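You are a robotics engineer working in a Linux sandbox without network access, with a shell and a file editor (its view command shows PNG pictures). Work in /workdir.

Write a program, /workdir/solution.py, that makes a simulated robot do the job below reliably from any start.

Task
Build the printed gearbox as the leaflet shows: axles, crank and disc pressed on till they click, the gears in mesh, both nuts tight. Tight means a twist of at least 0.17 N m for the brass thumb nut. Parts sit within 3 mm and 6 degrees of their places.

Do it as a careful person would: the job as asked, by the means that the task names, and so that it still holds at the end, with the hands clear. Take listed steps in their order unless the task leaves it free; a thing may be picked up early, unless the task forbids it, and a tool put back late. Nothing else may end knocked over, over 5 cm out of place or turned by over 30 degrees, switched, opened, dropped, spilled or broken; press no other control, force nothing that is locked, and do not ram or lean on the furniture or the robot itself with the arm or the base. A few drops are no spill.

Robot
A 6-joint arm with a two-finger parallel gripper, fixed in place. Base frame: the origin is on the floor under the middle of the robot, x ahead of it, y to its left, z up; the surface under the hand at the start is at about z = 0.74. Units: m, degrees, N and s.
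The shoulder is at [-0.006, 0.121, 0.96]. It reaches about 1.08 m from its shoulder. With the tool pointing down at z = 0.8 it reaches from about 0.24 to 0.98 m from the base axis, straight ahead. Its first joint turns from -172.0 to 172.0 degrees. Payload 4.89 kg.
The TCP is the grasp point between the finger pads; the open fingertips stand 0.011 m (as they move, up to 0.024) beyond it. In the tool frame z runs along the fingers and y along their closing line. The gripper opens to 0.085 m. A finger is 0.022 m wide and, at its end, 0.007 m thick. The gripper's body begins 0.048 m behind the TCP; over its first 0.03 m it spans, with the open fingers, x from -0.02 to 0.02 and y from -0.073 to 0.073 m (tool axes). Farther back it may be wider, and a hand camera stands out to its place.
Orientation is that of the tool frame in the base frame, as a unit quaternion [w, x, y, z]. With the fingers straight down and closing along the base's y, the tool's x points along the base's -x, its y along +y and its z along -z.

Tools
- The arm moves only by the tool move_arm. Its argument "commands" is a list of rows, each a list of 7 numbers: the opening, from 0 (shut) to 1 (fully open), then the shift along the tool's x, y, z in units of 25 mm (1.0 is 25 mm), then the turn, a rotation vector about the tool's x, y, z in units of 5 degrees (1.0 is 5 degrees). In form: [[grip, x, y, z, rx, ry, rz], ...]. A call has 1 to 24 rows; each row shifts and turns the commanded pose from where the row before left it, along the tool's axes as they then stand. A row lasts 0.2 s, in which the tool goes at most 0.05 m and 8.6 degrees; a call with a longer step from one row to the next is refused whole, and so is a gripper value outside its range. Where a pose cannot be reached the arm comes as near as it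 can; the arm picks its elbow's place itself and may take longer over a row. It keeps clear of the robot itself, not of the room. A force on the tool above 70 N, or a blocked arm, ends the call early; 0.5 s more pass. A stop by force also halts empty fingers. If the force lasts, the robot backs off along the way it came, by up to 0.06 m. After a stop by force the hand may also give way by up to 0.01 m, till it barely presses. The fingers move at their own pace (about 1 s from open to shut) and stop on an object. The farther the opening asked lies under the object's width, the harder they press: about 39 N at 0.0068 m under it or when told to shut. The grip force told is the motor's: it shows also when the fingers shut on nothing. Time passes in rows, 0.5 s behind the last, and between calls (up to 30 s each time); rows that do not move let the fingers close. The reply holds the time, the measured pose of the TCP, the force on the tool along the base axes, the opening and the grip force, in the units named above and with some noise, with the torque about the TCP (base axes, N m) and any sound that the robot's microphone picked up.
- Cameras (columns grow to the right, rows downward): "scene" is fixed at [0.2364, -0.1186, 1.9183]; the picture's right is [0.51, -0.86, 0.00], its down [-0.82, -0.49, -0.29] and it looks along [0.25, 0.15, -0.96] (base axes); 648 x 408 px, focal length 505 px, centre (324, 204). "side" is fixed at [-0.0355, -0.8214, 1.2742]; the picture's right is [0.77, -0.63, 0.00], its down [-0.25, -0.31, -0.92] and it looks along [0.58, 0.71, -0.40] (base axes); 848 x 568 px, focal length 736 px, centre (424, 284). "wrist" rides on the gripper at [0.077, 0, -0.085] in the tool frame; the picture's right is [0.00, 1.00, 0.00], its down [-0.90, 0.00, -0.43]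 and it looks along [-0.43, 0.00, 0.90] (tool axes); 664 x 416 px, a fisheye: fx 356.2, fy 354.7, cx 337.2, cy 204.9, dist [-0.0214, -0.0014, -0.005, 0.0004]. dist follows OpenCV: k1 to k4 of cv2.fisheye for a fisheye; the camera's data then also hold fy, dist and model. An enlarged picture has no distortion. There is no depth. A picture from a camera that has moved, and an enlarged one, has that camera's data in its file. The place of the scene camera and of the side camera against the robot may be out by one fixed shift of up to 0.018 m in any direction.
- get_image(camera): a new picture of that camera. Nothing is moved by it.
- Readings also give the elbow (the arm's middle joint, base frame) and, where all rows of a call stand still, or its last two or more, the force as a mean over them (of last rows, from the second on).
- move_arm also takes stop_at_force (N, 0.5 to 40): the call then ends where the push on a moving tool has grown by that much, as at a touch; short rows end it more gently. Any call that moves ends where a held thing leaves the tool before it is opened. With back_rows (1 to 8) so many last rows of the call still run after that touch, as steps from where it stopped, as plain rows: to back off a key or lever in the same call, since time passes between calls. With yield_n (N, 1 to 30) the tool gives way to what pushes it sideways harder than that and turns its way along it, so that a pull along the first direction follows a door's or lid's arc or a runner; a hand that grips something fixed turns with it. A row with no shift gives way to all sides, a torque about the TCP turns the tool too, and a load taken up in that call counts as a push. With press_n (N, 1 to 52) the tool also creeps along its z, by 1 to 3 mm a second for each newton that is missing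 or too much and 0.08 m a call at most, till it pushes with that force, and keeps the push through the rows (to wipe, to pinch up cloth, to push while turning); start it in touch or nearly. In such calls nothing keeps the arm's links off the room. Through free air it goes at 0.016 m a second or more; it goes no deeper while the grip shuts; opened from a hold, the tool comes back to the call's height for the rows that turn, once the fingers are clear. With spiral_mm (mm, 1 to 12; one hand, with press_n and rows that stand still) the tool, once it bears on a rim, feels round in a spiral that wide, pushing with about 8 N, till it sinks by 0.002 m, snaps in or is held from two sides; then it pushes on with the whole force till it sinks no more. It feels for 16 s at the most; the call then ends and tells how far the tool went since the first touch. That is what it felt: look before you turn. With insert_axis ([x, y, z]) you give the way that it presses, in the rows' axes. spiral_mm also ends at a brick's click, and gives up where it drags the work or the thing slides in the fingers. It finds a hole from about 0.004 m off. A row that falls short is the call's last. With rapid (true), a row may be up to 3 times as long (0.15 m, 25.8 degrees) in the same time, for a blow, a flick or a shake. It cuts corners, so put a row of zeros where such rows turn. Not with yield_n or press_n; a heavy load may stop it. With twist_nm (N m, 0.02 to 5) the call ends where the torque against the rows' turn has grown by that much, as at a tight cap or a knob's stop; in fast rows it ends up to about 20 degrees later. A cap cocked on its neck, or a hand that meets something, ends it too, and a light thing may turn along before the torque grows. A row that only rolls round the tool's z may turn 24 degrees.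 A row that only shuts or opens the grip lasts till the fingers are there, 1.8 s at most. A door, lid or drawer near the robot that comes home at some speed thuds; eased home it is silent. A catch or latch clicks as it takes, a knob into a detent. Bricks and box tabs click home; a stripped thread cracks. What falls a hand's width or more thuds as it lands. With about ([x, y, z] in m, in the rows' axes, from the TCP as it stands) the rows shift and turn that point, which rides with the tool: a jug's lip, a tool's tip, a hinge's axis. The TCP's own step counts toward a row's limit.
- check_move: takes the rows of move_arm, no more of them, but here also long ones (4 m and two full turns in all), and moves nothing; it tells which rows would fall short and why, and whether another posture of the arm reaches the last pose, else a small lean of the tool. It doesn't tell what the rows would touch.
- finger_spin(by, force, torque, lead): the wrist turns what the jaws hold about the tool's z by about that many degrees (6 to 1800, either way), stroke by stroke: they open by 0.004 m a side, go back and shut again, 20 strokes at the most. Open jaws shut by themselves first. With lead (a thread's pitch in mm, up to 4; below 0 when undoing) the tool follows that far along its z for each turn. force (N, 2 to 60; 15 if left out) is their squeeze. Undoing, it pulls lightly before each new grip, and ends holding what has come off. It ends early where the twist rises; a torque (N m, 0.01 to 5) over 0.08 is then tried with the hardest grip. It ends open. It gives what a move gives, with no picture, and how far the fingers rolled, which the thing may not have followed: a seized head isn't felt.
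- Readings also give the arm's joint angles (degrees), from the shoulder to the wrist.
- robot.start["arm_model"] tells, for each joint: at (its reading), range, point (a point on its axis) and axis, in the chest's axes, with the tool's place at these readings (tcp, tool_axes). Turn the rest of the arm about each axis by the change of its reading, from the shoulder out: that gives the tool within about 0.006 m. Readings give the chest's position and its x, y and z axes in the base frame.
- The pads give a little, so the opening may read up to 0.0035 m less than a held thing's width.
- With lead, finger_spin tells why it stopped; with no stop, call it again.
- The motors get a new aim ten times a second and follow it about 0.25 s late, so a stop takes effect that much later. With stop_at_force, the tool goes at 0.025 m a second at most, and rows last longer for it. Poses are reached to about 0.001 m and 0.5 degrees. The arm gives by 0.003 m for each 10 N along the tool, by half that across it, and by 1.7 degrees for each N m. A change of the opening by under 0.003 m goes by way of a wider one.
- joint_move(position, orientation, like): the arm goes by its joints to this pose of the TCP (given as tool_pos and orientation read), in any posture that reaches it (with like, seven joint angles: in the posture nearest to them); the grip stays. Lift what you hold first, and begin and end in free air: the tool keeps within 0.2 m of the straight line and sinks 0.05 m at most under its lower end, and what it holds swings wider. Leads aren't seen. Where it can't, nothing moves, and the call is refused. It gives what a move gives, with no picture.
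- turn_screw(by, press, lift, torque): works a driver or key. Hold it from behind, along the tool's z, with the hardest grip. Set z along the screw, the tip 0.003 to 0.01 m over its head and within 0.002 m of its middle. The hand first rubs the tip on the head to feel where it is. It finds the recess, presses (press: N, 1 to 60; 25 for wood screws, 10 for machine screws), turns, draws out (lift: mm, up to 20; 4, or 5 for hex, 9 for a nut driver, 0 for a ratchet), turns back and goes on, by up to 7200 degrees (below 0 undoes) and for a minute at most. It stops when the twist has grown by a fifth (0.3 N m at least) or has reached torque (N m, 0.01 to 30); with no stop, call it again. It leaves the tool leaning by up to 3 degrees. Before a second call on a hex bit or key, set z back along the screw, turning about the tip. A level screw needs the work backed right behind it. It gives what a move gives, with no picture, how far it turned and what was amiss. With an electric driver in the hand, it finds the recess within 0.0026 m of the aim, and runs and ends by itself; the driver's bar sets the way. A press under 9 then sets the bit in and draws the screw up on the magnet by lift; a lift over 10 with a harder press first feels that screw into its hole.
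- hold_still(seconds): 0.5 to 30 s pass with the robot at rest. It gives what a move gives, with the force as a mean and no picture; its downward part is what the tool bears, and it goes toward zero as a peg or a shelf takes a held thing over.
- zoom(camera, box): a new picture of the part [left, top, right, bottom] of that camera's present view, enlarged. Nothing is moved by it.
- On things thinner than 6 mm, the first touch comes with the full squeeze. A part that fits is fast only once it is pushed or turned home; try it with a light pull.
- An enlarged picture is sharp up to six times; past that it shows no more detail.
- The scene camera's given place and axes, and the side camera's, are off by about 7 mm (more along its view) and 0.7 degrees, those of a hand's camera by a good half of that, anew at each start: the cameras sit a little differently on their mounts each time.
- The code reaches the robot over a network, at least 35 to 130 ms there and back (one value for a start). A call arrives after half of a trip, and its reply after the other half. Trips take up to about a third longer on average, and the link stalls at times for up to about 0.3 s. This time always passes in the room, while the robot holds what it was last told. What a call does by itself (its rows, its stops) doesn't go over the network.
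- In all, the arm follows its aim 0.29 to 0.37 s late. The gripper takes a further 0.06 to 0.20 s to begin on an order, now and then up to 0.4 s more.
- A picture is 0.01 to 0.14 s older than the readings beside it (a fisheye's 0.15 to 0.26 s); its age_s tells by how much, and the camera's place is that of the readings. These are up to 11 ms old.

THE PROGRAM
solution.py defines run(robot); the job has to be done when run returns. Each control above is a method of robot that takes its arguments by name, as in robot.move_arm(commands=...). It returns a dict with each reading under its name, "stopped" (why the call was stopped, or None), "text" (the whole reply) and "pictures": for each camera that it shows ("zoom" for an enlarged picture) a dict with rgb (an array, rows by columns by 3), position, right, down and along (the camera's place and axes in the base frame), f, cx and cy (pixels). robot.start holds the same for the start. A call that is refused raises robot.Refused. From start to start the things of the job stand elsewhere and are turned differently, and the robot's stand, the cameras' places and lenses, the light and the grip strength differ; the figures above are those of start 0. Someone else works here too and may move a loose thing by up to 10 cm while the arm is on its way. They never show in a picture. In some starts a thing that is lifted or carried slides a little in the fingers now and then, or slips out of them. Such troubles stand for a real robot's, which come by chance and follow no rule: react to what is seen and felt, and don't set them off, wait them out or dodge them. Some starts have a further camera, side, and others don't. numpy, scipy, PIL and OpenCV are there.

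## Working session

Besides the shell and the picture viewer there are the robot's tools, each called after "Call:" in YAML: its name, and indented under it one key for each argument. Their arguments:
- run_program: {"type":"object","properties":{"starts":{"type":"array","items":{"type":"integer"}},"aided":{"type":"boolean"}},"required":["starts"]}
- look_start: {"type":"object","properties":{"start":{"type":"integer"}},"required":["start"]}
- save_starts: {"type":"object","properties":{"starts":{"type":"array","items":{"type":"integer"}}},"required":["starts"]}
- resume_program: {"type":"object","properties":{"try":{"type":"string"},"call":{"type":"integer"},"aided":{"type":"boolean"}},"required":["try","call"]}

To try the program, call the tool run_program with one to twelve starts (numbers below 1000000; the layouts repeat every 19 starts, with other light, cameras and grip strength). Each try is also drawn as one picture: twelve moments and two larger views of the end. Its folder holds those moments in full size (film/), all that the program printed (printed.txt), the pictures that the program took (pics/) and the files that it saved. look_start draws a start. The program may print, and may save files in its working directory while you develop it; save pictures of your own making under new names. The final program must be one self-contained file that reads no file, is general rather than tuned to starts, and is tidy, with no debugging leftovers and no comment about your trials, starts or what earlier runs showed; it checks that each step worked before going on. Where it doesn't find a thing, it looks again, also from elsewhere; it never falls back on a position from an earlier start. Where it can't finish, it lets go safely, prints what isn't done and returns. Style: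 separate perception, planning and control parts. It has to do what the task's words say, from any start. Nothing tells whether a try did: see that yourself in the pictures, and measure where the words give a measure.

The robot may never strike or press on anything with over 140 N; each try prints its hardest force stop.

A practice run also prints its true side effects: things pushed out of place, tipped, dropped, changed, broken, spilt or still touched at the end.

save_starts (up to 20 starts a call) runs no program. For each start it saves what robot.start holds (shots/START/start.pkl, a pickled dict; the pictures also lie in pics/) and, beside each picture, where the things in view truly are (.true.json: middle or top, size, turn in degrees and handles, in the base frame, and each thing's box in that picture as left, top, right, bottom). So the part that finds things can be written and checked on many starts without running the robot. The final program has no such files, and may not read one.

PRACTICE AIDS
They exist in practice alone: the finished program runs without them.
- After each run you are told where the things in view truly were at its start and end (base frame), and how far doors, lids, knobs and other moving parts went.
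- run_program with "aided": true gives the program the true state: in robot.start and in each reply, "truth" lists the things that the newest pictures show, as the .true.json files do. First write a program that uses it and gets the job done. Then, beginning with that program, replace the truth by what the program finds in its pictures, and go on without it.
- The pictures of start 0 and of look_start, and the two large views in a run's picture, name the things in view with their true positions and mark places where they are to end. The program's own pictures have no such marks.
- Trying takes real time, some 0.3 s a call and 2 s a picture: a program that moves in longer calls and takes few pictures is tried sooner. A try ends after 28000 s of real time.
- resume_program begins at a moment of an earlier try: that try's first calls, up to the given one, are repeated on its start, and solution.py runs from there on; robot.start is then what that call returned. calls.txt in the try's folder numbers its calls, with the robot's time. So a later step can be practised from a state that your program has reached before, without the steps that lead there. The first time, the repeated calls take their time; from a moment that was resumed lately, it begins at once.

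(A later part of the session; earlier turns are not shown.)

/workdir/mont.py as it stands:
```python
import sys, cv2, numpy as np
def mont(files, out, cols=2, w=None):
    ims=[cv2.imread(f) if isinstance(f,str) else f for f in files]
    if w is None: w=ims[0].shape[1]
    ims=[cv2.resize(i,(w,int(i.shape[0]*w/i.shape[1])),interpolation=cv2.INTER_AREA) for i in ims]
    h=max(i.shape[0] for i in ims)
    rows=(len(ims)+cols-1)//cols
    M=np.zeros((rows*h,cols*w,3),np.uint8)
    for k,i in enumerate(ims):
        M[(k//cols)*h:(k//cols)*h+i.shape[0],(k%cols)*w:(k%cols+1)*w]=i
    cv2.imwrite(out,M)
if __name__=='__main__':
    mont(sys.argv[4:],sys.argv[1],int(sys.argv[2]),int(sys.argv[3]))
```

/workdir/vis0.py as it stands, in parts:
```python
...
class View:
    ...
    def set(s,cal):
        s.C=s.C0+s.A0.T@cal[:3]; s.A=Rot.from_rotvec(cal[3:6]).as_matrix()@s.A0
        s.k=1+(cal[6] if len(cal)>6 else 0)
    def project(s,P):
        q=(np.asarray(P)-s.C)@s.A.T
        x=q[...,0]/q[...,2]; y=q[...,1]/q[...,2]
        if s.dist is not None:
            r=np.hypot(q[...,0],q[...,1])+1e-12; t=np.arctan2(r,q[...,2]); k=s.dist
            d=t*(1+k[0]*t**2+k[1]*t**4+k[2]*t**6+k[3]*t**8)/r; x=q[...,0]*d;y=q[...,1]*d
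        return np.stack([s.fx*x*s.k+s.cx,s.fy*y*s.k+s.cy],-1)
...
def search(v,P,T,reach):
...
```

Call:
run_program:
  starts: [0,1,4]
  aided: true

```text
start 0: the program ran to its end; ended at 114 s after 88 calls; force stops 0; side effects: none; picture: runs/004_start0/film.png
truly, at the start (base frame, m): gearbox base middle [0.403, -0.026, 0.785], turned 21.0 degrees; short spacer middle [0.369, 0.182, 0.744], turned 33.0 degrees; medium spacer middle [0.342, 0.268, 0.749], turned -43.0 degrees; long spacer middle [0.703, 0.104, 0.753], turned 81.0 degrees; medium spacer middle [0.425, 0.09, 0.749], turned 151.0 degrees; short spacer middle [0.526, 0.104, 0.744], turned -123.0 degrees; orange tall pinion middle [0.689, 0.014, 0.773], turned 88.0 degrees; blue double gear middle [0.674, -0.499, 0.749], turned 120.0 degrees; green double gear middle [0.692, -0.065, 0.749], turned -59.0 degrees; red output gear middle [0.587, -0.27, 0.765], turned -106.0 degrees; bridge bar middle [0.695, -0.274, 0.762], turned -88.0 degrees; bridge pillar middle [0.654, 0.487, 0.763], turned 56.0 degrees; bridge pillar middle [0.57, 0.525, 0.763], turned -86.0 degrees; steel axle middle [0.666, 0.395, 0.781], turned -90.0 degrees; steel axle middle [0.666, 0.335, 0.781], turned -90.0 degrees; steel axle middle [0.666, 0.275, 0.781], turned -90.0 degrees
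truly, at the end (base frame, m): gearbox base middle [0.403, -0.026, 0.785], turned 21.0 degrees; short spacer middle [0.369, 0.182, 0.744], turned 33.0 degrees; medium spacer middle [0.342, 0.268, 0.749], turned -43.0 degrees; long spacer middle [0.703, 0.104, 0.753], turned 81.0 degrees; medium spacer middle [0.425, 0.09, 0.749], turned 151.0 degrees; short spacer middle [0.526, 0.104, 0.744], turned -123.0 degrees; orange tall pinion middle [0.689, 0.014, 0.773], turned 88.0 degrees; blue double gear middle [0.674, -0.499, 0.749], turned 120.0 degrees; green double gear middle [0.692, -0.065, 0.749], turned -59.0 degrees; red output gear middle [0.587, -0.27, 0.765], turned -106.0 degrees; bridge bar middle [0.695, -0.274, 0.762], turned -88.0 degrees; bridge pillar middle [0.654, 0.487, 0.763], turned 56.0 degrees; bridge pillar middle [0.57, 0.525, 0.763], turned -86.0 degrees; steel axle middle [0.666, 0.395, 0.781], turned -90.0 degrees; steel axle middle [0.666, 0.335, 0.781], turned -90.0 degrees; steel axle middle [0.666, 0.275, 0.781], turned -90.0 degrees
um spacer cam-cmd [-58.67 -42.45  16.89] cam-read [ 95.75 -65.12   5.  ]
medium spacer [-192.66   66.85    9.7 ] [ -5.08   0.42 107.02] 75.2
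    medium spacer cam-cmd [-97.72 143.69  13.9 ] cam-read [94.93 76.84  4.2 ]
long spacer [-460.72  114.47  -36.61] [ -5.97   3.1  156.54] 76.8
    long spacer cam-cmd [-318.47   94.55  -30.61] cam-read [142.25 -19.92   6.  ]
long spacer [-499.36  122.55   14.4 ] [-5.04 -0.49 93.7 ] 78.2
    long spacer cam-cmd [-407.02  181.69   19.8 ] cam-read [92.33 59.14  5.4 ]
short spacer [-284.92   15.37   -0.81] [ -5.51   1.2  131.97] 80.1
    short spacer cam-cmd [-160.57  -32.35    4.79] cam-read [124.35 -47.72   5.6 ]
short spacer [-321.36   22.65   38.4 ] [-4.31 -1.64 61.51] 81.2
    short spacer cam-cmd [-250.42   44.99   44.  ] cam-read [70.93 22.34  5.6 ]
short spacer [-127.92  -62.73   -0.81] [ -5.36   1.35 131.46] 82.3
    short spacer cam-cmd [  -4.07 -110.75    4.79] cam-read [123.85 -48.02   5.6 ]
short spacer [-164.36  -55.35   38.4 ] [-4.31 -1.64 61.51] 83.4
    short spacer cam-cmd [-93.52 -33.01  43.9 ] cam-read [70.83 22.34  5.5 ]
nut [-427.12  249.57   29.89] [-4.55 -1.64 61.88] 86.5
    nut cam-cmd [-390.07  188.25   31.19] cam-read [ 37.05 -61.32   1.3 ]
nut [-435.96  285.05   30.  ] [-4.28 -1.48 61.66] 89.6
    nut cam-cmd [-364.72  307.69   35.8 ] cam-read [71.23 22.64  5.8 ]
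steel axle [-396.12  124.67   26.89] [-4.67 -1.65 61.78] 92.6
    steel axle cam-cmd [-359.37   63.95   28.09] cam-read [ 36.75 -60.72   1.2 ]
steel axle [-405.76  159.85   28.5 ] [-4.65 -1.59 61.76] 95.7
    steel axle cam-cmd [-334.92  182.79   34.5 ] cam-read [70.83 22.94  6.  ]
nut [-443.22 -129.53   17.99] [-4.49 -1.42 69.48] 98.4
    nut cam-cmd [-396.87 -194.95   19.79] cam-read [ 46.35 -65.42   1.8 ]
nut [-456.96  -93.75   18.2 ] [-4.59 -1.37 69.5 ] 101.5
    nut cam-cmd [-378.92  -63.51   24.1 ] cam-read [78.03 30.24  5.9 ]
bridge pillar [-565.02   20.97   11.39] [-4.74 -1.06 69.32] 104.6
    bridge pillar cam-cmd [-518.37  -43.55   13.69] cam-read [ 46.65 -64.52   2.3 ]
bridge pillar [-578.76   56.95   11.4 ] [-4.48 -1.3  69.54] 107.7
    bridge pillar cam-cmd [-500.62   87.39   17.1 ] cam-read [78.13 30.44  5.7 ]
bridge pillar [-547.22  -82.33   11.19] [-4.62 -1.18 69.64] 110.8
    bridge pillar cam-cmd [-500.07 -147.25   13.59] cam-read [ 47.15 -64.92   2.4 ]
bridge pillar [-559.26  -46.75   11.4 ] [-4.51 -1.47 69.28] 113.9
    bridge pillar cam-cmd [-481.62  -16.71   17.5 ] cam-read [77.63 30.04  6.1 ]
149.9955608844757

start 1: the program ran to its end; ended at 96 s after 72 calls; force stops 0; side effects: none; picture: runs/004_start1/film.png
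truly, at the start (base frame, m): gearbox base middle [0.584, 0.17, 0.785], turned -14.0 degrees; short spacer middle [0.756, 0.275, 0.744], turned -75.0 degrees; medium spacer middle [0.643, 0.639, 0.749], turned 138.0 degrees; long spacer middle [0.902, 0.464, 0.753], turned 113.0 degrees; medium spacer middle [0.793, 0.284, 0.749], turned -6.0 degrees; short spacer middle [0.475, 0.469, 0.744], turned -60.0 degrees; orange tall pinion middle [0.659, -0.039, 0.779], turned -105.0 degrees; blue double gear middle [0.927, -0.163, 0.749], turned -10.0 degrees; green double gear middle [0.482, -0.02, 0.749], turned 12.0 degrees; red output gear middle [0.699, -0.194, 0.765], turned -168.0 degrees; bridge bar middle [0.778, -0.135, 0.762], turned -90.0 degrees; bridge pillar middle [0.838, 0.602, 0.763], turned 173.0 degrees; bridge pillar middle [0.604, 0.522, 0.769], turned -150.0 degrees; steel axle middle [0.766, 0.545, 0.781], turned -90.0 degrees; steel axle middle [0.766, 0.485, 0.781], turned -90.0 degrees; steel axle middle [0.766, 0.425, 0.781], turned -90.0 degrees
truly, at the end (base frame, m): gearbox base middle [0.584, 0.17, 0.785], turned -14.0 degrees; short spacer middle [0.756, 0.275, 0.744], turned -75.0 degrees; medium spacer middle [0.643, 0.639, 0.749], turned 138.0 degrees; long spacer middle [0.902, 0.464, 0.753], turned 113.0 degrees; medium spacer middle [0.793, 0.284, 0.749], turned -6.0 degrees; short spacer middle [0.475, 0.469, 0.744], turned -60.0 degrees; orange tall pinion middle [0.659, -0.039, 0.779], turned -105.0 degrees; blue double gear middle [0.927, -0.163, 0.749], turned -10.0 degrees; green double gear middle [0.482, -0.02, 0.749], turned 12.0 degrees; red output gear middle [0.699, -0.194, 0.765], turned -168.0 degrees; bridge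 bar middle [0.778, -0.135, 0.762], turned -90.0 degrees; bridge pillar middle [0.838, 0.602, 0.763], turned 173.0 degrees; bridge pillar middle [0.604, 0.522, 0.769], turned -150.0 degrees; steel axle middle [0.766, 0.545, 0.781], turned -90.0 degrees; steel axle middle [0.766, 0.485, 0.781], turned -90.0 degrees; steel axle middle [0.766, 0.425, 0.781], turned -90.0 degrees
read [ 96.97 101.97  -0.5 ]
green double gear [228.3  253.2   12.79] [  0.15   0.58 133.23] 52.3
    green double gear cam-cmd [357.8  196.9   12.89] cam-read [ 1.295e+02 -5.630e+01  1.000e-01]
green double gear [176.95 286.45  24.4 ] [-6.0000e-02  8.0000e-01  1.1722e+02] 54.8
    green double gear cam-cmd [280.01 368.21  23.6 ] cam-read [103.07  81.77  -0.8 ]
short spacer [-441.4    62.7    21.89] [ -0.41   1.1  117.32] 57.9
    short spacer cam-cmd [-329.     -5.     22.79] cam-read [112.4 -67.7   0.9]
short spacer [-483.45  102.95   23.9 ] [ -0.82   0.93 116.99] 60.9
    short spacer cam-cmd [-381.29  184.81   23.7 ] cam-read [102.17  81.87  -0.2 ]
medium spacer [-501.5    77.4    23.79] [ -0.14   0.69 117.07] 64.0
    medium spacer cam-cmd [-389.4     9.     23.99] cam-read [112.1 -68.4   0.2]
medium spacer [-546.25  121.65   21.9 ] [ -0.71   1.01 117.11] 67.1
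    medium spacer cam-cmd [-443.49  203.81   21.5 ] cam-read [102.77  82.17  -0.4 ]
steel axle [-541.8   -96.    -24.61] [ -0.31   1.23 147.48] 69.1
    steel axle cam-cmd [-400.1  -136.9   -24.11] cam-read [141.7 -40.9   0.5]
steel axle [-603.45  -61.75  -25.5 ] [ -0.37   1.06 147.45] 72.2
    steel axle cam-cmd [-516.29   57.41  -26.4 ] cam-read [ 87.17 119.17  -0.9 ]
long spacer [-812.9   -96.    -24.81] [ -0.15   1.23 147.7 ] 75.3
    long spacer cam-cmd [-671.   -136.6   -24.51] cam-read [141.9 -40.6   0.3]
long spacer [-873.45  -61.05  -24.  ] [ -0.33   1.27 147.81] 78.4
    long spacer cam-cmd [-786.89   58.31  -25.  ] cam-read [ 86.57 119.37  -1.  ]
short spacer [ -26.1  -330.1   -23.21] [  0.     1.23 147.59] 81.9
    short spacer cam-cmd [ 115.7  -370.8   -23.01] cam-read [141.8 -40.7   0.2]
short spacer [-7.4350e+01 -3.1155e+02  1.0000e-01] [ -0.66   1.17 108.62] 83.7
    short spacer cam-cmd [ 2.8910e+01 -2.4039e+02 -2.0000e-01] cam-read [103.27  71.17  -0.3 ]
bridge pillar [-256.   -304.1    -3.01] [ -0.53   0.94 108.71] 86.8
    bridge pillar cam-cmd [-154.3  -376.5    -2.21] cam-read [101.7 -72.4   0.8]
bridge pillar [-295.65 -259.95   -2.5 ] [ -0.54   0.77 108.51] 89.9
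    bridge pillar cam-cmd [-192.69 -189.69   -2.6 ] cam-read [ 1.0297e+02  7.0270e+01 -1.0000e-01]
bridge pillar [-639.8  -186.4    -4.41] [ -0.54   0.94 108.48] 92.9
    bridge pillar cam-cmd [-538.5  -258.5    -3.61] cam-read [101.3 -72.1   0.8]
bridge pillar [-679.25 -142.45   -4.5 ] [ -0.43   0.84 108.51] 96.0
    bridge pillar cam-cmd [-575.79  -71.99   -4.7 ] cam-read [103.47  70.47  -0.2 ]
124.43260860443115

start 4: the program ran to its end; ended at 80 s after 72 calls; force stops 0; side effects: none; picture: runs/004_start4/film.png
truly, at the start (base frame, m): gearbox base middle [0.578, 0.091, 0.785], turned 12.0 degrees; short spacer middle [0.7, 0.286, 0.75], turned -154.0 degrees; medium spacer middle [0.88, 0.485, 0.749], turned -34.0 degrees; long spacer middle [0.536, 0.274, 0.753], turned -98.0 degrees; medium spacer middle [0.712, 0.229, 0.755], turned 18.0 degrees; short spacer middle [0.733, 0.094, 0.744], turned 59.0 degrees; orange tall pinion middle [0.638, -0.02, 0.773], turned -107.0 degrees; blue double gear middle [0.47, -0.181, 0.749], turned -39.0 degrees; green double gear middle [0.728, -0.223, 0.755], turned 102.0 degrees; red output gear middle [0.763, 0.019, 0.759], turned -78.0 degrees; bridge bar middle [0.809, -0.236, 0.762], turned -86.0 degrees; bridge pillar middle [0.649, 0.372, 0.769], turned -5.0 degrees; bridge pillar middle [0.795, 0.338, 0.769], turned 117.0 degrees; steel axle middle [0.766, 0.445, 0.781], turned -90.0 degrees; steel axle middle [0.766, 0.385, 0.781], turned -90.0 degrees; steel axle middle [0.766, 0.325, 0.781], turned -90.0 degrees
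truly, at the end (base frame, m): gearbox base middle [0.578, 0.091, 0.785], turned 12.0 degrees; short spacer middle [0.7, 0.286, 0.75], turned -154.0 degrees; medium spacer middle [0.88, 0.485, 0.749], turned -34.0 degrees; long spacer middle [0.536, 0.274, 0.753], turned -98.0 degrees; medium spacer middle [0.712, 0.229, 0.755], turned 18.0 degrees; short spacer middle [0.733, 0.094, 0.744], turned 59.0 degrees; orange tall pinion middle [0.638, -0.02, 0.773], turned -107.0 degrees; blue double gear middle [0.47, -0.181, 0.749], turned -39.0 degrees; green double gear middle [0.728, -0.223, 0.755], turned 102.0 degrees; red output gear middle [0.763, 0.019, 0.759], turned -78.0 degrees; bridge bar middle [0.809, -0.236, 0.762], turned -86.0 degrees; bridge pillar middle [0.649, 0.372, 0.769], turned -5.0 degrees; bridge pillar middle [0.795, 0.338, 0.769], turned 117.0 degrees; steel axle middle [0.766, 0.445, 0.781], turned -90.0 degrees; steel axle middle [0.766, 0.385, 0.781], turned -90.0 degrees; steel axle middle [0.766, 0.325, 0.781], turned -90.0 degrees
tall pinion cam-cmd [-56.3  396.97  27.4 ] cam-read [98.77 73.22 -1.1 ]
red output gear [-308.1   352.24   27.89] [1.0000e-01 1.0600e+00 1.0522e+02] 50.2
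    red output gear cam-cmd [-204.88  285.4    27.89] cam-read [103.21 -66.84   0.  ]
red output gear [-350.06  395.14   28.6 ] [5.0000e-02 1.0300e+00 1.0554e+02] 53.2
    red output gear cam-cmd [-251.1   468.07   27.  ] cam-read [98.97 72.92 -1.6 ]
short spacer [-342.6   228.54   29.99] [  0.23   1.07 105.63] 56.2
    short spacer cam-cmd [-238.78  161.8    29.79] cam-read [103.81 -66.74  -0.2 ]
short spacer [-384.46  271.44   28.8 ] [ -0.21   1.17 105.54] 59.2
    short spacer cam-cmd [-285.7   345.07   27.7 ] cam-read [98.77 73.62 -1.1 ]
medium spacer [-444.7    38.94   29.79] [  0.24   0.67 106.78] 61.8
    medium spacer cam-cmd [-339.58  -27.5    29.29] cam-read [105.11 -66.44  -0.5 ]
medium spacer [-485.46   81.84   30.7 ] [ -0.14   1.06 106.91] 64.8
    medium spacer cam-cmd [-386.9   157.07   29.6 ] cam-read [98.57 75.22 -1.1 ]
long spacer [-260.   -187.26   31.99] [9.0000e-02 1.2000e+00 1.0703e+02] 67.8
    long spacer cam-cmd [-154.28 -253.2    31.99] cam-read [105.71 -65.94  -0.  ]
long spacer [-301.66 -145.66   39.  ] [-0.11  1.22 98.2 ] 70.5
    long spacer cam-cmd [-203.3   -81.63   37.7 ] cam-read [98.37 64.02 -1.3 ]
short spacer [-459.9   -55.56   30.19] [ -0.32   1.46 107.6 ] 73.1
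    short spacer cam-cmd [-353.78 -120.5    30.79] cam-read [106.11 -64.94   0.6 ]
short spacer [-496.56  -49.46   75.4 ] [-0.96  0.89 38.11] 74.1
    short spacer cam-cmd [-445.4   -45.73   76.1 ] cam-read [51.17  3.72  0.7 ]
steel axle [-525.9   -94.56  -30.81] [ -0.32   1.46 108.11] 75.1
    steel axle cam-cmd [-419.28 -159.3   -30.11] cam-read [106.61 -64.74   0.7 ]
steel axle [-562.56  -88.46   32.4 ] [-0.96  0.89 38.11] 76.1
    steel axle cam-cmd [-511.4   -84.73   33.1 ] cam-read [51.17  3.72  0.7 ]
bridge pillar [-554.9  -107.56   -6.81] [ -0.32   1.46 108.11] 77.1
    bridge pillar cam-cmd [-448.28 -172.3    -6.11] cam-read [106.61 -64.74   0.7 ]
bridge pillar [-591.56 -101.46   56.4 ] [-0.96  0.89 38.11] 78.1
    bridge pillar cam-cmd [-540.4   -97.73   57.1 ] cam-read [51.17  3.72  0.7 ]
bridge pillar [-408.9  -141.56   -6.81] [ -0.32   1.46 108.11] 79.1
    bridge pillar cam-cmd [-302.28 -206.3    -6.11] cam-read [106.61 -64.74   0.7 ]
bridge pillar [-445.56 -135.46   56.4 ] [-0.96  0.89 38.11] 80.1
    bridge pillar cam-cmd [-394.4  -131.73   57.1 ] cam-read [51.17  3.72  0.7 ]
114.03195929527283
```

```bash
cd /workdir; ls -l --time-style=full-iso runs/*/printed.txt; head -60 runs/004_start0/printed.txt; tail -n1 runs/00[456]*/printed.txt
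```

```text
-rw-r--r-- 1 agent agent 3903 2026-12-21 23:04:03.222213906 +0000 runs/002_start0/printed.txt
-rw-r--r-- 1 agent agent 3293 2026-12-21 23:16:14.870213906 +0000 runs/003_start0/printed.txt
-rw-r--r-- 1 agent agent 6028 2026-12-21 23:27:34.902213906 +0000 runs/004_start0/printed.txt
-rw-r--r-- 1 agent agent 5151 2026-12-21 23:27:12.190213906 +0000 runs/004_start1/printed.txt
-rw-r--r-- 1 agent agent 5021 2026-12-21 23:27:00.738213906 +0000 runs/004_start4/printed.txt
arrive [-1.68  2.4   0.94] [ 0.34 -0.01  0.25] 2.6
  hold [-1.18  2.5   0.54] [ 0.23 -0.01  0.25] 3.7
  hold [-1.18  2.5   0.54] [ 0.23 -0.01  0.25] 4.8
  hold [-1.18  2.4   0.54] [ 0.23 -0.01  0.25] 5.8
    cal cam-cmd [-2.14  2.45  0.54] cam-read [-0.96  0.06  0.  ]
arrive [0.84 0.17 2.01] [-0.01 -0.24  0.06] 8.9
  hold [0.74 0.17 1.81] [ 0.08 -0.33  0.02] 10.0
  hold [0.74 0.17 1.81] [ 0.08 -0.33  0.02] 11.1
  hold [0.74 0.17 1.81] [ 0.08 -0.33  0.02] 12.2
    cal cam-cmd [-0.48  1.07  1.65] cam-read [-1.22  0.91 -0.16]
arrive [-0.06 -0.06 -0.26] [ 0.08 -0.14 -0.03] 15.2
  hold [ 0.24  0.04 -0.16] [ 0.08 -0.14  0.08] 16.3
  hold [ 0.24  0.04 -0.16] [ 0.08 -0.14  0.08] 17.4
  hold [ 0.24  0.04 -0.16] [ 0.08 -0.14  0.08] 18.5
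    cal cam-cmd [-0.76  0.84  0.04] cam-read [-1.   0.8  0.2]
arrive [43.21 65.72 18.61] [  11.41   28.39 -128.42] 19.6
  hold [43.21 65.72 18.51] [  11.29   28.48 -128.4 ] 20.7
    cal cam-cmd [146.79 -22.23   8.15] cam-read [103.58 -87.95 -10.36]
arrive [-104.23   11.44   28.31] [ 38.12 -12.12 147.35] 21.8
  hold [-104.23   11.44   28.31] [ 38.12 -12.12 147.35] 22.9
    cal cam-cmd [-15.77 -29.65   1.81] cam-read [ 88.46 -41.09 -26.5 ]
arrive [ 57.45 -12.98  -7.61] [ -5.65   2.12 151.3 ] 24.2
  hold [ 57.45 -13.08  -7.51] [ -5.65   2.12 151.3 ] 25.3
    cal cam-cmd [ 2.2977e+02 -6.6850e+01 -1.8000e-01] cam-read [172.32 -53.77   7.33]
blue double gear [-216.62 1009.77  -36.41] [ -5.67   2.25 151.41] 29.2
    blue double gear cam-cmd [-77.17 982.95 -30.91] cam-read [139.45 -26.82   5.5 ]
blue double gear [-279.56 1040.25  -39.2 ] [ -5.67   2.24 150.76] 32.5
    blue double gear cam-cmd [-205.52 1170.29  -38.  ] cam-read [ 74.03 130.04   1.2 ]
crank [335.68 426.77  -6.51] [ -5.36   2.25 151.64] 36.0
    crank cam-cmd [475.43 400.15  -1.11] cam-read [139.75 -26.62   5.4 ]
crank [289.84 443.05  30.9 ] [ -5.3    0.27 106.9 ] 37.7
    crank cam-cmd [384.98 519.89  35.4 ] cam-read [95.13 76.84  4.5 ]
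bridge bar [-155.32  752.07    8.09] [ -5.19   0.18 106.84] 40.9
    bridge bar cam-cmd [-59.77 686.85  13.19] cam-read [ 95.55 -65.22   5.1 ]
bridge bar [-191.86  794.65    7.  ] [ -4.92   0.21 106.68] 44.0
    bridge bar cam-cmd [-97.12 870.99  11.5 ] cam-read [94.73 76.34  4.5 ]
red output gear [-20.12 646.47  15.69] [-5.19e+00 -9.00e-02  1.07e+02] 47.1
    red output gear cam-cmd [ 75.43 581.25  20.29] cam-read [ 95.55 -65.22   4.6 ]
red output gear [-58.76 687.75  14.1 ] [ -5.19   0.35 107.02] 50.2
    red output gear cam-cmd [ 36.18 764.69  18.6 ] cam-read [94.93 76.94  4.5 ]
disc [122.28 395.27  23.89] [-5.06e+00  4.00e-02  1.07e+02] 53.3
    disc cam-cmd [218.13 330.05  28.49] cam-read [ 95.85 -65.22   4.6 ]
disc [ 84.74 435.05  21.3 ] [-5.250e+00 -3.000e-02  1.069e+02] 56.4
    disc cam-cmd [179.28 511.69  26.  ] cam-read [94.53 76.64  4.7 ]
green double gear [-352.72  479.87    1.29] [ -5.33   0.31 106.93] 59.5
    green double gear cam-cmd [-256.87  415.35    6.49] cam-read [ 95.85 -64.52   5.2 ]
green double gear [-388.16  523.15   -2.7 ] [ -5.3    0.27 106.9 ] 62.6
    green double gear cam-cmd [-293.62  599.99    2.  ] cam-read [94.53 76.84  4.7 ]
orange tall pinion [-425.12  377.37   -2.81] [ -5.33   0.31 106.99] 65.7
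    orange tall pinion cam-cmd [-329.27  312.85    2.29] cam-read [ 95.85 -64.52   5.1 ]
orange tall pinion [-462.16  419.05   -4.3 ] [ -5.3    0.27 106.9 ] 68.8
    orange tall pinion cam-cmd [-367.52  495.89    0.5 ] cam-read [94.63 76.84  4.8 ]
medium spacer [-154.42   22.67   11.89] [ -5.06   0.18 106.84] 71.9
    medium spacer cam-cmd [-58.67 -42.45  16.89] cam-read [ 95.75 -65.12   5.  ]
medium spacer [-192.66   66.85    9.7 ] [ -5.08   0.42 107.02] 75.2
    medium spacer cam-cmd [-97.72 143.69  13.9 ] cam-read [94.93 76.84  4.2 ]
long spacer [-460.72  114.47  -36.61] [ -5.97   3.1  156.54] 76.8
    long spacer cam-cmd [-318.47   94.55  -30.61] cam-read [142.25 -19.92   6.  ]
long spacer [-499.36  122.55   14.4 ] [-5.04 -0.49 93.7 ] 78.2
    long spacer cam-cmd [-407.02  181.69   19.8 ] cam-read [92.33 59.14  5.4 ]
==> runs/004_start0/printed.txt <==
149.9955608844757

==> runs/004_start1/printed.txt <==
124.43260860443115

==> runs/004_start4/printed.txt <==
114.03195929527283
```

```bash
cd /workdir
cat > lib0.py <<'EOF'
import numpy as np, pickle, time
from scipy.spatial.transform import Rotation as Rot
np.set_printoptions(suppress=True,linewidth=200)
MOUNT=np.array([0.0768,0,-0.0836])
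def down(yaw, pitch=0.0, roll=0.0):
    return Rot.from_euler('z',yaw,degrees=True).as_matrix()@np.diag([-1.,1,-1])@Rot.from_euler('yx',[pitch,roll],degrees=True).as_matrix()
def qmat(q): return Rot.from_quat([q[1],q[2],q[3],q[0]]).as_matrix()
class Arm:
    def __init__(s,robot):
        s.r=robot; s.take(robot.start); s.grip=min(1,robot.start['finger_gap']/0.085); s.log=[]
    def take(s,r):
        s.last=r
        if 'tool_pos' in r:
            s.p=np.array(r['tool_pos']); s.R=qmat(r['orientation'])
            j=r['joint angles']; y=np.degrees(np.arctan2(-s.R[0,1],s.R[1,1])); s.yaw=y+360*round((j[0]-j[6]-y)/360)
        return r
    def rows(s,p,yaw,pitch,roll,step):
        L0=Rot.from_matrix(down(s.yaw).T@s.R).as_rotvec(); L1=Rot.from_matrix(down(0).T@down(0,pitch,roll)).as_rotvec()
        n=int(max(1,np.ceil(np.linalg.norm(p-s.p)/step),np.ceil((np.hypot(yaw-s.yaw,np.degrees(np.linalg.norm(L1-L0))))/7.5)))
        out=[];Rk=s.R
        for k in range(1,n+1):
            Rn=down(s.yaw+(yaw-s.yaw)*k/n)@Rot.from_rotvec(L0+(L1-L0)*k/n).as_matrix()
            out.append([s.grip,*(Rk.T@(p-s.p)/n/0.025),*(np.degrees(Rot.from_matrix(Rk.T@Rn).as_rotvec())/5)])
            Rk=Rn
        return [[float(v) for v in r] for r in out]
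    def go(s,p,yaw,pitch=0,roll=0,grip=None,step=0.045,still=1,show=False,**kw):
        p=np.array(p,float); R=down(yaw,pitch,roll)
        if grip is not None: s.grip=grip
        rows=s.rows(p,yaw,pitch,roll,step)+[[s.grip,0,0,0,0,0,0]]*still
        while rows:
            r=s.take(s.r.move_arm(commands=rows[:24],**kw)); rows=rows[24:]
            if r['stopped']: break
        s.err=s.p-p
        if show or r['stopped'] or np.linalg.norm(s.err)>0.006: print('go',np.round(p,4),'err',np.round(s.err*1000,1),np.round(np.degrees(Rot.from_matrix(s.R@R.T).as_rotvec()),2),'F',r['ft_force'],'gap',r['finger_gap'],r['finger_force'],'t',r['time'],r['stopped'])
        return r
    def pic(s,box=None,cam='wrist',tag=''):
        r=s.r.get_image(camera=cam) if box is None else s.r.zoom(camera=cam,box=[int(v) for v in box])
        p=dict(r['pictures']['zoom' if box is not None else cam]); p['p']=s.p; p['R']=s.R; p['tag']=tag; p['gap']=s.r and s.last['finger_gap']
        s.log.append(p); return p
    def save(s,n='log.pkl'): pickle.dump(s.log,open(n,'wb'))
EOF
cat > e2.py <<'EOF'
def run(robot):
    a=Arm(robot); T=robot.start['truth']; t0=time.time()
    base=[t for t in T if t['name']=='gearbox base'][0]
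    bar=[t for t in T if t['name']=='bridge bar'][0]
    tyaw=bar['yaw']+90
    B=np.array([*base['centre'][:2],0.764])
    def aim(P,R,d):
        ax=R@np.array([-0.25,0,0.968])
        return np.array(P)-ax*d-R@MOUNT
    y0=np.degrees(np.arctan2(B[1],B[0]))
    for k,(yaw,pi,ro) in enumerate(((0,-15,0),(0,30,0),(80,15,20),(140,0,0),(-80,15,-20),(0,0,0))):
        a.go(aim(B,down(y0+yaw,pi,ro),0.27),y0+yaw,pi,ro,still=2)
        a.pic([150,0,525,290],tag='cal')
    P=B+[0,0,0.13]
    for k in range(6):
        a.go(P,y0,still=k%3,show=True)
    for d in ([1,0,0],)*5+([-1,0,0],)*5+([0,1,0],)*4+([0,-1,0],)*4+([0,0,1],)*3+([0,0,-1],)*3:
        p=a.p.copy()
        a.take(robot.move_arm(commands=[[1,*map(float,a.R.T@np.array(d)*0.4/25),0,0,0],[1,0,0,0,0,0,0]]))
        print(d,np.round((a.p-p)*1000,1))
    for g in (0.75,0.5,0.35,0.2,0.1,0.0,1.0):
        a.take(robot.move_arm(commands=[[g,0,0,0,0,0,0]])); print(g,a.last['finger_gap'],a.last['finger_force'],a.last['time'])
        a.pic([150,130,525,416],tag='fing')
    items=[(t['name'],t['centre'],t['foot_top_z'][1]) for t in T if t['name']!='gearbox base']
    if abs(B[0]-0.403)<0.002:
        items+=[('disc',[0.422,-0.197],.77),('crank',[0.323,-0.277],.77),('nut',[0.486,0.475],.75),('nut',[0.79,0.24],.75)]
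    seen=set()
    for n,c,top in sorted(items,key=lambda i:i[1][1]):
        if n in seen and n not in('nut','bridge pillar','short spacer','medium spacer'): continue
        seen.add(n)
        for yaw,d in ((0,0.27),(70,0.2)):
            R=down(tyaw+yaw); P=[c[0],c[1],top]
            ax=R@np.array([-0.43,0,0.903]); p=np.array(P)-ax*d-R@MOUNT; p[2]=max(p[2],0.87)
            a.go(p,tyaw+yaw,still=2)
            a.pic([150,0,525,290] if (n=='bridge bar' or (n=='steel axle' and yaw==0)) else [247,115,427,295],tag=n)
            if yaw==0: a.pic(tag='full '+n)
    a.save(); print('.'*2500)
EOF
cat lib0.py e2.py > solution.py
```

```text
(no output)
```

Call:
run_program:
  starts: [0,1,4]
  aided: true

```text
start 0: the program ran to its end; ended at 186 s after 142 calls; force stops 0; side effects: none; picture: runs/005_start0/film.png
truly, at the start (base frame, m): gearbox base middle [0.403, -0.026, 0.785], turned 21.0 degrees; short spacer middle [0.369, 0.182, 0.744], turned 33.0 degrees; medium spacer middle [0.342, 0.268, 0.749], turned -43.0 degrees; long spacer middle [0.703, 0.104, 0.753], turned 81.0 degrees; medium spacer middle [0.425, 0.09, 0.749], turned 151.0 degrees; short spacer middle [0.526, 0.104, 0.744], turned -123.0 degrees; orange tall pinion middle [0.689, 0.014, 0.773], turned 88.0 degrees; blue double gear middle [0.674, -0.499, 0.749], turned 120.0 degrees; green double gear middle [0.692, -0.065, 0.749], turned -59.0 degrees; red output gear middle [0.587, -0.27, 0.765], turned -106.0 degrees; bridge bar middle [0.695, -0.274, 0.762], turned -88.0 degrees; bridge pillar middle [0.654, 0.487, 0.763], turned 56.0 degrees; bridge pillar middle [0.57, 0.525, 0.763], turned -86.0 degrees; steel axle middle [0.666, 0.395, 0.781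], turned -90.0 degrees; steel axle middle [0.666, 0.335, 0.781], turned -90.0 degrees; steel axle middle [0.666, 0.275, 0.781], turned -90.0 degrees
truly, at the end (base frame, m): gearbox base middle [0.403, -0.026, 0.785], turned 21.0 degrees; short spacer middle [0.369, 0.182, 0.744], turned 33.0 degrees; medium spacer middle [0.342, 0.268, 0.749], turned -43.0 degrees; long spacer middle [0.703, 0.104, 0.753], turned 81.0 degrees; medium spacer middle [0.425, 0.09, 0.749], turned 151.0 degrees; short spacer middle [0.526, 0.104, 0.744], turned -123.0 degrees; orange tall pinion middle [0.689, 0.014, 0.773], turned 88.0 degrees; blue double gear middle [0.674, -0.499, 0.749], turned 120.0 degrees; green double gear middle [0.692, -0.065, 0.749], turned -59.0 degrees; red output gear middle [0.587, -0.27, 0.765], turned -106.0 degrees; bridge bar middle [0.695, -0.274, 0.762], turned -88.0 degrees; bridge pillar middle [0.654, 0.487, 0.763], turned 56.0 degrees; bridge pillar middle [0.57, 0.525, 0.763], turned -86.0 degrees; steel axle middle [0.666, 0.395, 0.781], turned -90.0 degrees; steel axle middle [0.666, 0.335, 0.781], turned -90.0 degrees; steel axle middle [0.666, 0.275, 0.781], turned -90.0 degrees
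................................................................................................................................................................................................................................................................................................................................................................................................................................................................................................................................................................................................................................................................................................................................................................................................................................................................................................................................................................................................................................................................................................................................................................................................................................................................................................................................................................................................................................................................................................................................................................................................................................................................................................................................................................................................................................................................................................................................................................................................................................................................................................................................................................................................................................................................................................................................................................................................................................................................................................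...................................................................................................

start 1: the program ran to its end; ended at 149 s after 122 calls; force stops 0; side effects: none; picture: runs/005_start1/film.png
truly, at the start (base frame, m): gearbox base middle [0.584, 0.17, 0.785], turned -14.0 degrees; short spacer middle [0.756, 0.275, 0.744], turned -75.0 degrees; medium spacer middle [0.643, 0.639, 0.749], turned 138.0 degrees; long spacer middle [0.902, 0.464, 0.753], turned 113.0 degrees; medium spacer middle [0.793, 0.284, 0.749], turned -6.0 degrees; short spacer middle [0.475, 0.469, 0.744], turned -60.0 degrees; orange tall pinion middle [0.659, -0.039, 0.779], turned -105.0 degrees; blue double gear middle [0.927, -0.163, 0.749], turned -10.0 degrees; green double gear middle [0.482, -0.02, 0.749], turned 12.0 degrees; red output gear middle [0.699, -0.194, 0.765], turned -168.0 degrees; bridge bar middle [0.778, -0.135, 0.762], turned -90.0 degrees; bridge pillar middle [0.838, 0.602, 0.763], turned 173.0 degrees; bridge pillar middle [0.604, 0.522, 0.769], turned -150.0 degrees; steel axle middle [0.766, 0.545, 0.781], turned -90.0 degrees; steel axle middle [0.766, 0.485, 0.781], turned -90.0 degrees; steel axle middle [0.766, 0.425, 0.781], turned -90.0 degrees
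truly, at the end (base frame, m): gearbox base middle [0.584, 0.17, 0.785], turned -14.0 degrees; short spacer middle [0.756, 0.275, 0.744], turned -75.0 degrees; medium spacer middle [0.643, 0.639, 0.749], turned 138.0 degrees; long spacer middle [0.902, 0.464, 0.753], turned 113.0 degrees; medium spacer middle [0.793, 0.284, 0.749], turned -6.0 degrees; short spacer middle [0.475, 0.469, 0.744], turned -60.0 degrees; orange tall pinion middle [0.659, -0.039, 0.779], turned -105.0 degrees; blue double gear middle [0.927, -0.163, 0.749], turned -10.0 degrees; green double gear middle [0.482, -0.02, 0.749], turned 12.0 degrees; red output gear middle [0.699, -0.194, 0.765], turned -168.0 degrees; bridge bar middle [0.778, -0.135, 0.762], turned -90.0 degrees; bridge pillar middle [0.838, 0.602, 0.763], turned 173.0 degrees; bridge pillar middle [0.604, 0.522, 0.769], turned -150.0 degrees; steel axle middle [0.766, 0.545, 0.781], turned -90.0 degrees; steel axle middle [0.766, 0.485, 0.781], turned -90.0 degrees; steel axle middle [0.766, 0.425, 0.781], turned -90.0 degrees
.............................................................................................................................................................................................................................................................................................................................................................................................................................................................................................................................................................................................................................................................................................................................................................................................................................................................................................................................................................................................................................................................................................................................................................................................................................................................................................................................................................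......................................................................................................................................................................................................................................................................................................................................................................................................................................................................................................................................................................................................................................................................................................................................................................................................................................................................................................................................................................................................................................................................................................................................................................................................................................

start 4: the program ran to its end; ended at 149 s after 122 calls; force stops 0; side effects: none; picture: runs/005_start4/film.png
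truly, at the start (base frame, m): gearbox base middle [0.578, 0.091, 0.785], turned 12.0 degrees; short spacer middle [0.7, 0.286, 0.75], turned -154.0 degrees; medium spacer middle [0.88, 0.485, 0.749], turned -34.0 degrees; long spacer middle [0.536, 0.274, 0.753], turned -98.0 degrees; medium spacer middle [0.712, 0.229, 0.755], turned 18.0 degrees; short spacer middle [0.733, 0.094, 0.744], turned 59.0 degrees; orange tall pinion middle [0.638, -0.02, 0.773], turned -107.0 degrees; blue double gear middle [0.47, -0.181, 0.749], turned -39.0 degrees; green double gear middle [0.728, -0.223, 0.755], turned 102.0 degrees; red output gear middle [0.763, 0.019, 0.759], turned -78.0 degrees; bridge bar middle [0.809, -0.236, 0.762], turned -86.0 degrees; bridge pillar middle [0.649, 0.372, 0.769], turned -5.0 degrees; bridge pillar middle [0.795, 0.338, 0.769], turned 117.0 degrees; steel axle middle [0.766, 0.445, 0.781], turned -90.0 degrees; steel axle middle [0.766, 0.385, 0.781], turned -90.0 degrees; steel axle middle [0.766, 0.325, 0.781], turned -90.0 degrees
truly, at the end (base frame, m): gearbox base middle [0.578, 0.091, 0.785], turned 12.0 degrees; short spacer middle [0.7, 0.286, 0.75], turned -154.0 degrees; medium spacer middle [0.88, 0.485, 0.749], turned -34.0 degrees; long spacer middle [0.536, 0.274, 0.753], turned -98.0 degrees; medium spacer middle [0.712, 0.229, 0.755], turned 18.0 degrees; short spacer middle [0.733, 0.094, 0.744], turned 59.0 degrees; orange tall pinion middle [0.638, -0.02, 0.773], turned -107.0 degrees; blue double gear middle [0.47, -0.181, 0.749], turned -39.0 degrees; green double gear middle [0.728, -0.223, 0.755], turned 102.0 degrees; red output gear middle [0.763, 0.019, 0.759], turned -78.0 degrees; bridge bar middle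 [0.809, -0.236, 0.762], turned -86.0 degrees; bridge pillar middle [0.649, 0.372, 0.769], turned -5.0 degrees; bridge pillar middle [0.795, 0.338, 0.769], turned 117.0 degrees; steel axle middle [0.766, 0.445, 0.781], turned -90.0 degrees; steel axle middle [0.766, 0.385, 0.781], turned -90.0 degrees; steel axle middle [0.766, 0.325, 0.781], turned -90.0 degrees
..................................................................................................................................................................................................................................................................................................................................................................................................................................................................................................................................................................................................................................................................................................................................................................................................................................................................................................................................................................................................................................................................................................................................................................................................................................................................................................................................................................................................................................................................................................................................................................................................................................................................................................................................................................................................................................................................................................................................................................................................................................................................................................................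.................................................................................................................................................................................................................................................................................................................................................................................................................................................................................
```

```bash
cd /workdir; head -45 runs/005_start0/printed.txt | cut -c1-200; head -7 runs/005_start1/printed.txt | cut -c1-200
```

```text
go [ 0.403 -0.026  0.894] err [0.4 0.9 1.1] [ 0.22 -0.35  0.25] F [-0.5, -1.2, 1.2] gap 0.0851 0.0 t 25.3 None
go [ 0.403 -0.026  0.894] err [ 0.1 -0.6  0.3] [-0.11  0.12 -0.32] F [0.5, -0.6, 0.4] gap 0.0851 0.2 t 26.5 None
go [ 0.403 -0.026  0.894] err [ 0.1 -0.5  0.3] [-0.11  0.12  0.14] F [-0.9, 0.2, 0.5] gap 0.0851 0.0 t 27.9 None
go [ 0.403 -0.026  0.894] err [ 0.1 -0.5  0.3] [-0.11  0.12  0.14] F [-0.7, -1.1, 0.4] gap 0.0851 0.1 t 28.9 None
go [ 0.403 -0.026  0.894] err [ 0.3  0.8 -0.8] [ 0.22 -0.35 -0.32] F [-0.1, -0.2, -0.1] gap 0.0851 0.0 t 30.0 None
go [ 0.403 -0.026  0.894] err [-0.6 -0.7  0.3] [-0.11  0.12  0.14] F [0.3, -0.6, -0.4] gap 0.0851 0.1 t 31.4 None
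[1, 0, 0] [0. 0. 0.]
[1, 0, 0] [ 0.4  0.4 -0.9]
[1, 0, 0] [0.8 0.5 0.7]
[1, 0, 0] [ 0.8 -0.5 -0.2]
[1, 0, 0] [0. 0. 0.]
[-1, 0, 0] [0. 0. 0.]
[-1, 0, 0] [-0.2  0.1  1.2]
[-1, 0, 0] [-0.6 -0.5 -0.9]
[-1, 0, 0] [0.  0.1 0. ]
[-1, 0, 0] [-0.7  1.  -0.1]
[0, 1, 0] [ 0.  -0.1  0. ]
[0, 1, 0] [0. 0. 0.]
[0, 1, 0] [ 0.5  0.3 -0.1]
[0, 1, 0] [-0.3  1.   0.1]
[0, -1, 0] [ 0.  -0.1  0. ]
[0, -1, 0] [-0.4 -1.3  0. ]
[0, -1, 0] [-0.8 -0.5 -0.2]
[0, -1, 0] [0.8 0.5 0.1]
[0, 0, 1] [0.  0.  0.9]
[0, 0, 1] [-0.1  0.   0. ]
[0, 0, 1] [0.1 0.2 1.1]
[0, 0, -1] [ 0.6 -1.2  0.1]
[0, 0, -1] [-1.   0.3 -0.8]
[0, 0, -1] [0. 0. 0.]
0.75 0.0643 0.1 61.1
0.5 0.0424 0.1 62.6
0.35 0.0304 0.2 64.1
0.2 0.017 0.0 65.4
0.1 0.0084 0.1 66.7
0.0 0.0 31.3 68.0
1.0 0.0852 0.1 70.3
go [0.3027 0.2666 0.9182] err [-5.6 -4.6  1.3] [-0.22 -0.35  0.18] F [0.6, 0.2, -0.6] gap 0.0852 0.1 t 155.7 None
........................................................................................................................................................................................................
go [0.584 0.17  0.894] err [0.1 0.2 0.4] [ 0.24 -0.08 -0.13] F [-0.1, -1.1, 0.7] gap 0.0851 0.0 t 25.1 None
go [0.584 0.17  0.894] err [0.1 0.2 0.5] [0.06 0.36 0.32] F [-0.1, -0.9, -0.8] gap 0.0851 0.1 t 26.2 None
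go [0.584 0.17  0.894] err [ 0.3 -0.8  0.5] [-0.32 -0.16 -0.13] F [0.2, 0.4, -0.1] gap 0.0851 0.1 t 27.6 None
go [0.584 0.17  0.894] err [ 0.3 -0.8  0.5] [ 0.15 -0.21 -0.13] F [-0.3, 0.1, -0.6] gap 0.0851 0.1 t 28.5 None
go [0.584 0.17  0.894] err [ 0.4 -0.1  0.6] [0.06 0.36 0.32] F [-0.5, 0.4, -0.4] gap 0.0851 0.0 t 29.6 None
go [0.584 0.17  0.894] err [-0.7 -0.1 -0.7] [ 0.15 -0.21 -0.13] F [-0.8, -0.1, 0.0] gap 0.0851 0.0 t 31.0 None
[1, 0, 0] [0. 0. 0.]
```

```bash
cd /workdir && cat > t4.py <<'EOF'
import pickle,sys,json
from vis0 import *
np.set_printoptions(suppress=True,linewidth=200)
def model(d):
    pitch,r,hl,hw,x0,x1,y0,y1=d
    P=[];T=[];K=[]
    a=np.linspace(0,2*np.pi,40,endpoint=False)
    for i in range(4):
        P.append(np.stack([(i-1.5)*pitch+r*np.cos(a),r*np.sin(a),0*a],1));T.append(np.stack([-np.sin(a),np.cos(a),0*a],1));K+=[0]*40
    def line(A,B,n,k):
        t=np.linspace(.05,.95,n)[:,None];A=np.array([*A,0]);B=np.array([*B,0])
        P.append(A+(B-A)*t);T.append(np.tile((B-A)/np.linalg.norm(B-A),(n,1)));K.extend([k]*n)
    line((-hl,hw),(hl,hw),60,1);line((-hl,-hw),(hl,-hw),60,2);line((hl,-hw),(hl,hw),30,3);line((-hl,-hw),(-hl,hw),30,4)
    line((x0,y0),(x1,y0),30,5);line((x0,y1),(x1,y1),30,5);line((x0,y0),(x0,y1),10,5);line((x1,y0),(x1,y1),10,5)
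    return np.vstack(P),np.vstack(T),np.array(K)
def world(x):
    P,T,K=model(x[11:]);R=Rot.from_euler('z',x[3]).as_matrix()
    return P@R.T+x[:3],T@R.T,K
out={}
for st,b in ((0,(0.403,-0.026,21)),(1,(0.584,0.17,-14)),(4,(0.578,0.091,12))):
  L=pickle.load(open(f'runs/005_start{st}/log.pkl','rb'))
  V=[View(p) for p in L if p['tag']=='cal']
  x=np.r_[b[0],b[1],0.762,np.radians(b[2]),np.zeros(7),0.0388,0.0042,0.116,0.033,-0.105,-0.045,-0.0315,-0.0205]
  for it,reach in enumerate((16,12,10,6,4,3,2,2)):
    P,T,K=world(x);obs=[]
    for v in V:
        v.set(x[4:11]); uv,n,ok,b=search(v,P,T,reach)
        R=Rot.from_euler('z',x[3]).as_matrix(); c=R.T@(v.C-x[:3])
        for k,bad in ((1,c[1]>0.03),(2,c[1]<-0.03),(3,c[0]>0.115),(4,c[0]<-0.115)):
            if bad: ok&=K!=k
        obs.append((uv,n,ok))
    x0=x.copy()
    def res(x):
        P,T,K=world(x);o=[]
        for v,(uv,n,ok) in zip(V,obs):
            v.set(x[4:11]);o.append(((v.project(P)-uv)*n).sum(1)[ok])
        return np.concatenate(o+[x[4:7]/0.004,x[7:10]/0.007,x[10:11]/1e-6,(x[11:]-x0[11:])*(1e6 if it<4 else 0)])
    s=least_squares(res,x,loss='cauchy',f_scale=max(0.3,reach/5),x_scale=0.001);x=s.x
  print(np.median(abs(s.fun)).round(3),np.round(x[:3],5),np.degrees(x[3]).round(2),'t',np.round(x[4:7]*1000,2),'r',np.degrees(x[7:10]).round(3),np.round(x[11:]*1000,2))
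  out[st]=x
  P,T,K=world(x)
  for v,(uv,n,ok) in zip(V,obs):
    v.set(x[4:11]);r=((v.project(P)-uv)*n).sum(1)
    m=ok&(abs(r)<1.5);d=np.linalg.lstsq(n[m],r[m],rcond=None)[0]
    print('  ',d.round(2),np.std(r[m]-n[m]@d).round(2),m.sum(),ok.sum(),end='')
  print()
  # tool reading against camera place
  A=[];y=[];Rs=[]
  for p in L:
      v=View(p); A.append(np.hstack([v.A0.T,np.eye(3)])); y.append(p['p']-v.C0); Rs.append(v.A0@p['R'])
  A=np.vstack(A);y=np.concatenate(y);s=np.linalg.lstsq(A,y,rcond=None)[0]; r=(A@s-y).reshape(-1,3)*1000
  M=Rot.from_matrix(Rs).mean().as_matrix()
  print('mount',(-M.T@s[:3]*1000).round(2),'bias',(s[3:]*1000).round(2),'res',r.std(0).round(2),abs(r).max(0).round(2),M.round(4).tolist())
pickle.dump(out,open('cal005.pkl','wb'))
EOF
python3 t4.py
cat > t6.py <<'EOF'
import pickle
from mont import mont
L=pickle.load(open('runs/005_start0/log.pkl','rb'))
print([(i,p['tag']) for i,p in enumerate(L) if not p['tag'].startswith('full')])
ims=[p['rgb'][:,:,::-1].copy() for p in L if p['tag'] not in('cal','fing') and not p['tag'].startswith('full')]
mont(ims,'v/c.png',6,320)
EOF
python3 t6.py
```

```text
0.289 [ 0.4021  -0.02581  0.76101] 20.73 t [0.01 2.71 7.19] r [ 0.427  0.508 -0.246] [  38.63    4.1   115.52   32.77 -104.62  -44.73  -31.55  -20.53]
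   [0.23 0.48] 0.21 329 357   [-0.83  0.13] 0.27 345 360   [-0.04  0.13] 0.22 317 356   [ 0.17 -0.15] 0.21 339 356   [-0.27 -0.02] 0.2 344 416   [ 0.26 -0.18] 0.27 362 418
mount [ 76.89   0.06 -84.5 ] bias [ 0.56 -0.75  0.87] res [0.15 0.11 0.11] [0.4  0.29 0.26] [[-0.0006, 1.0, 0.0005], [-0.9026, -0.0003, -0.4305], [-0.4305, -0.0007, 0.9026]]
0.16 [0.58432 0.16894 0.76097] -13.99 t [-0.88 -2.65 -3.36] r [-0.163 -0.041  0.496] [  37.89    3.94  113.12   32.09 -102.65  -43.8   -30.85  -19.84]
   [ 0.11 -0.06] 0.2 327 328   [0.18 0.02] 0.39 301 357   [-0.21 -0.08] 0.21 345 358   [0.06 0.1 ] 0.23 358 415   [0.02 0.08] 0.25 342 358   [-0.02 -0.17] 0.34 342 357
mount [ 76.76  -0.15 -84.53] bias [-0.09  0.77  1.09] res [0.14 0.21 0.14] [0.32 0.62 0.3 ] [[0.0009, 1.0, -0.0015], [-0.9026, 0.0002, -0.4305], [-0.4305, 0.0018, 0.9026]]
0.141 [0.57834 0.09021 0.76131] 11.15 t [ -2.17   2.83 -18.37] r [-0.062  0.123 -0.716] [  39.89    4.22  119.19   33.88 -107.92  -46.18  -32.44  -21.06]
   [0.06 0.02] 0.15 365 388   [ 0.   -0.02] 0.26 366 410   [-0.36  0.16] 0.16 397 418   [ 0.18 -0.06] 0.26 333 357   [-0.04  0.07] 0.19 377 416   [-0.02 -0.08] 0.44 381 418
mount [ 76.45  -0.02 -83.83] bias [-0.41  0.85  0.75] res [0.13 0.16 0.15] [0.32 0.51 0.46] [[0.0002, 1.0, -0.0002], [-0.9027, 0.0001, -0.4302], [-0.4302, 0.0003, 0.9027]]
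[(0, 'cal'), (1, 'cal'), (2, 'cal'), (3, 'cal'), (4, 'cal'), (5, 'cal'), (6, 'fing'), (7, 'fing'), (8, 'fing'), (9, 'fing'), (10, 'fing'), (11, 'fing'), (12, 'fing'), (13, 'blue double gear'), (15, 'blue double gear'), (16, 'crank'), (18, 'crank'), (19, 'bridge bar'), (21, 'bridge bar'), (22, 'red output gear'), (24, 'red output gear'), (25, 'disc'), (27, 'disc'), (28, 'green double gear'), (30, 'green double gear'), (31, 'orange tall pinion'), (33, 'orange tall pinion'), (34, 'medium spacer'), (36, 'medium spacer'), (37, 'long spacer'), (39, 'long spacer'), (40, 'short spacer'), (42, 'short spacer'), (43, 'short spacer'), (45, 'short spacer'), (46, 'nut'), (48, 'nut'), (49, 'medium spacer'), (51, 'medium spacer'), (52, 'steel axle'), (54, 'steel axle'), (55, 'nut'), (57, 'nut'), (58, 'bridge pillar'), (60, 'bridge pillar'), (61, 'bridge pillar'), (63, 'bridge pillar')]
```

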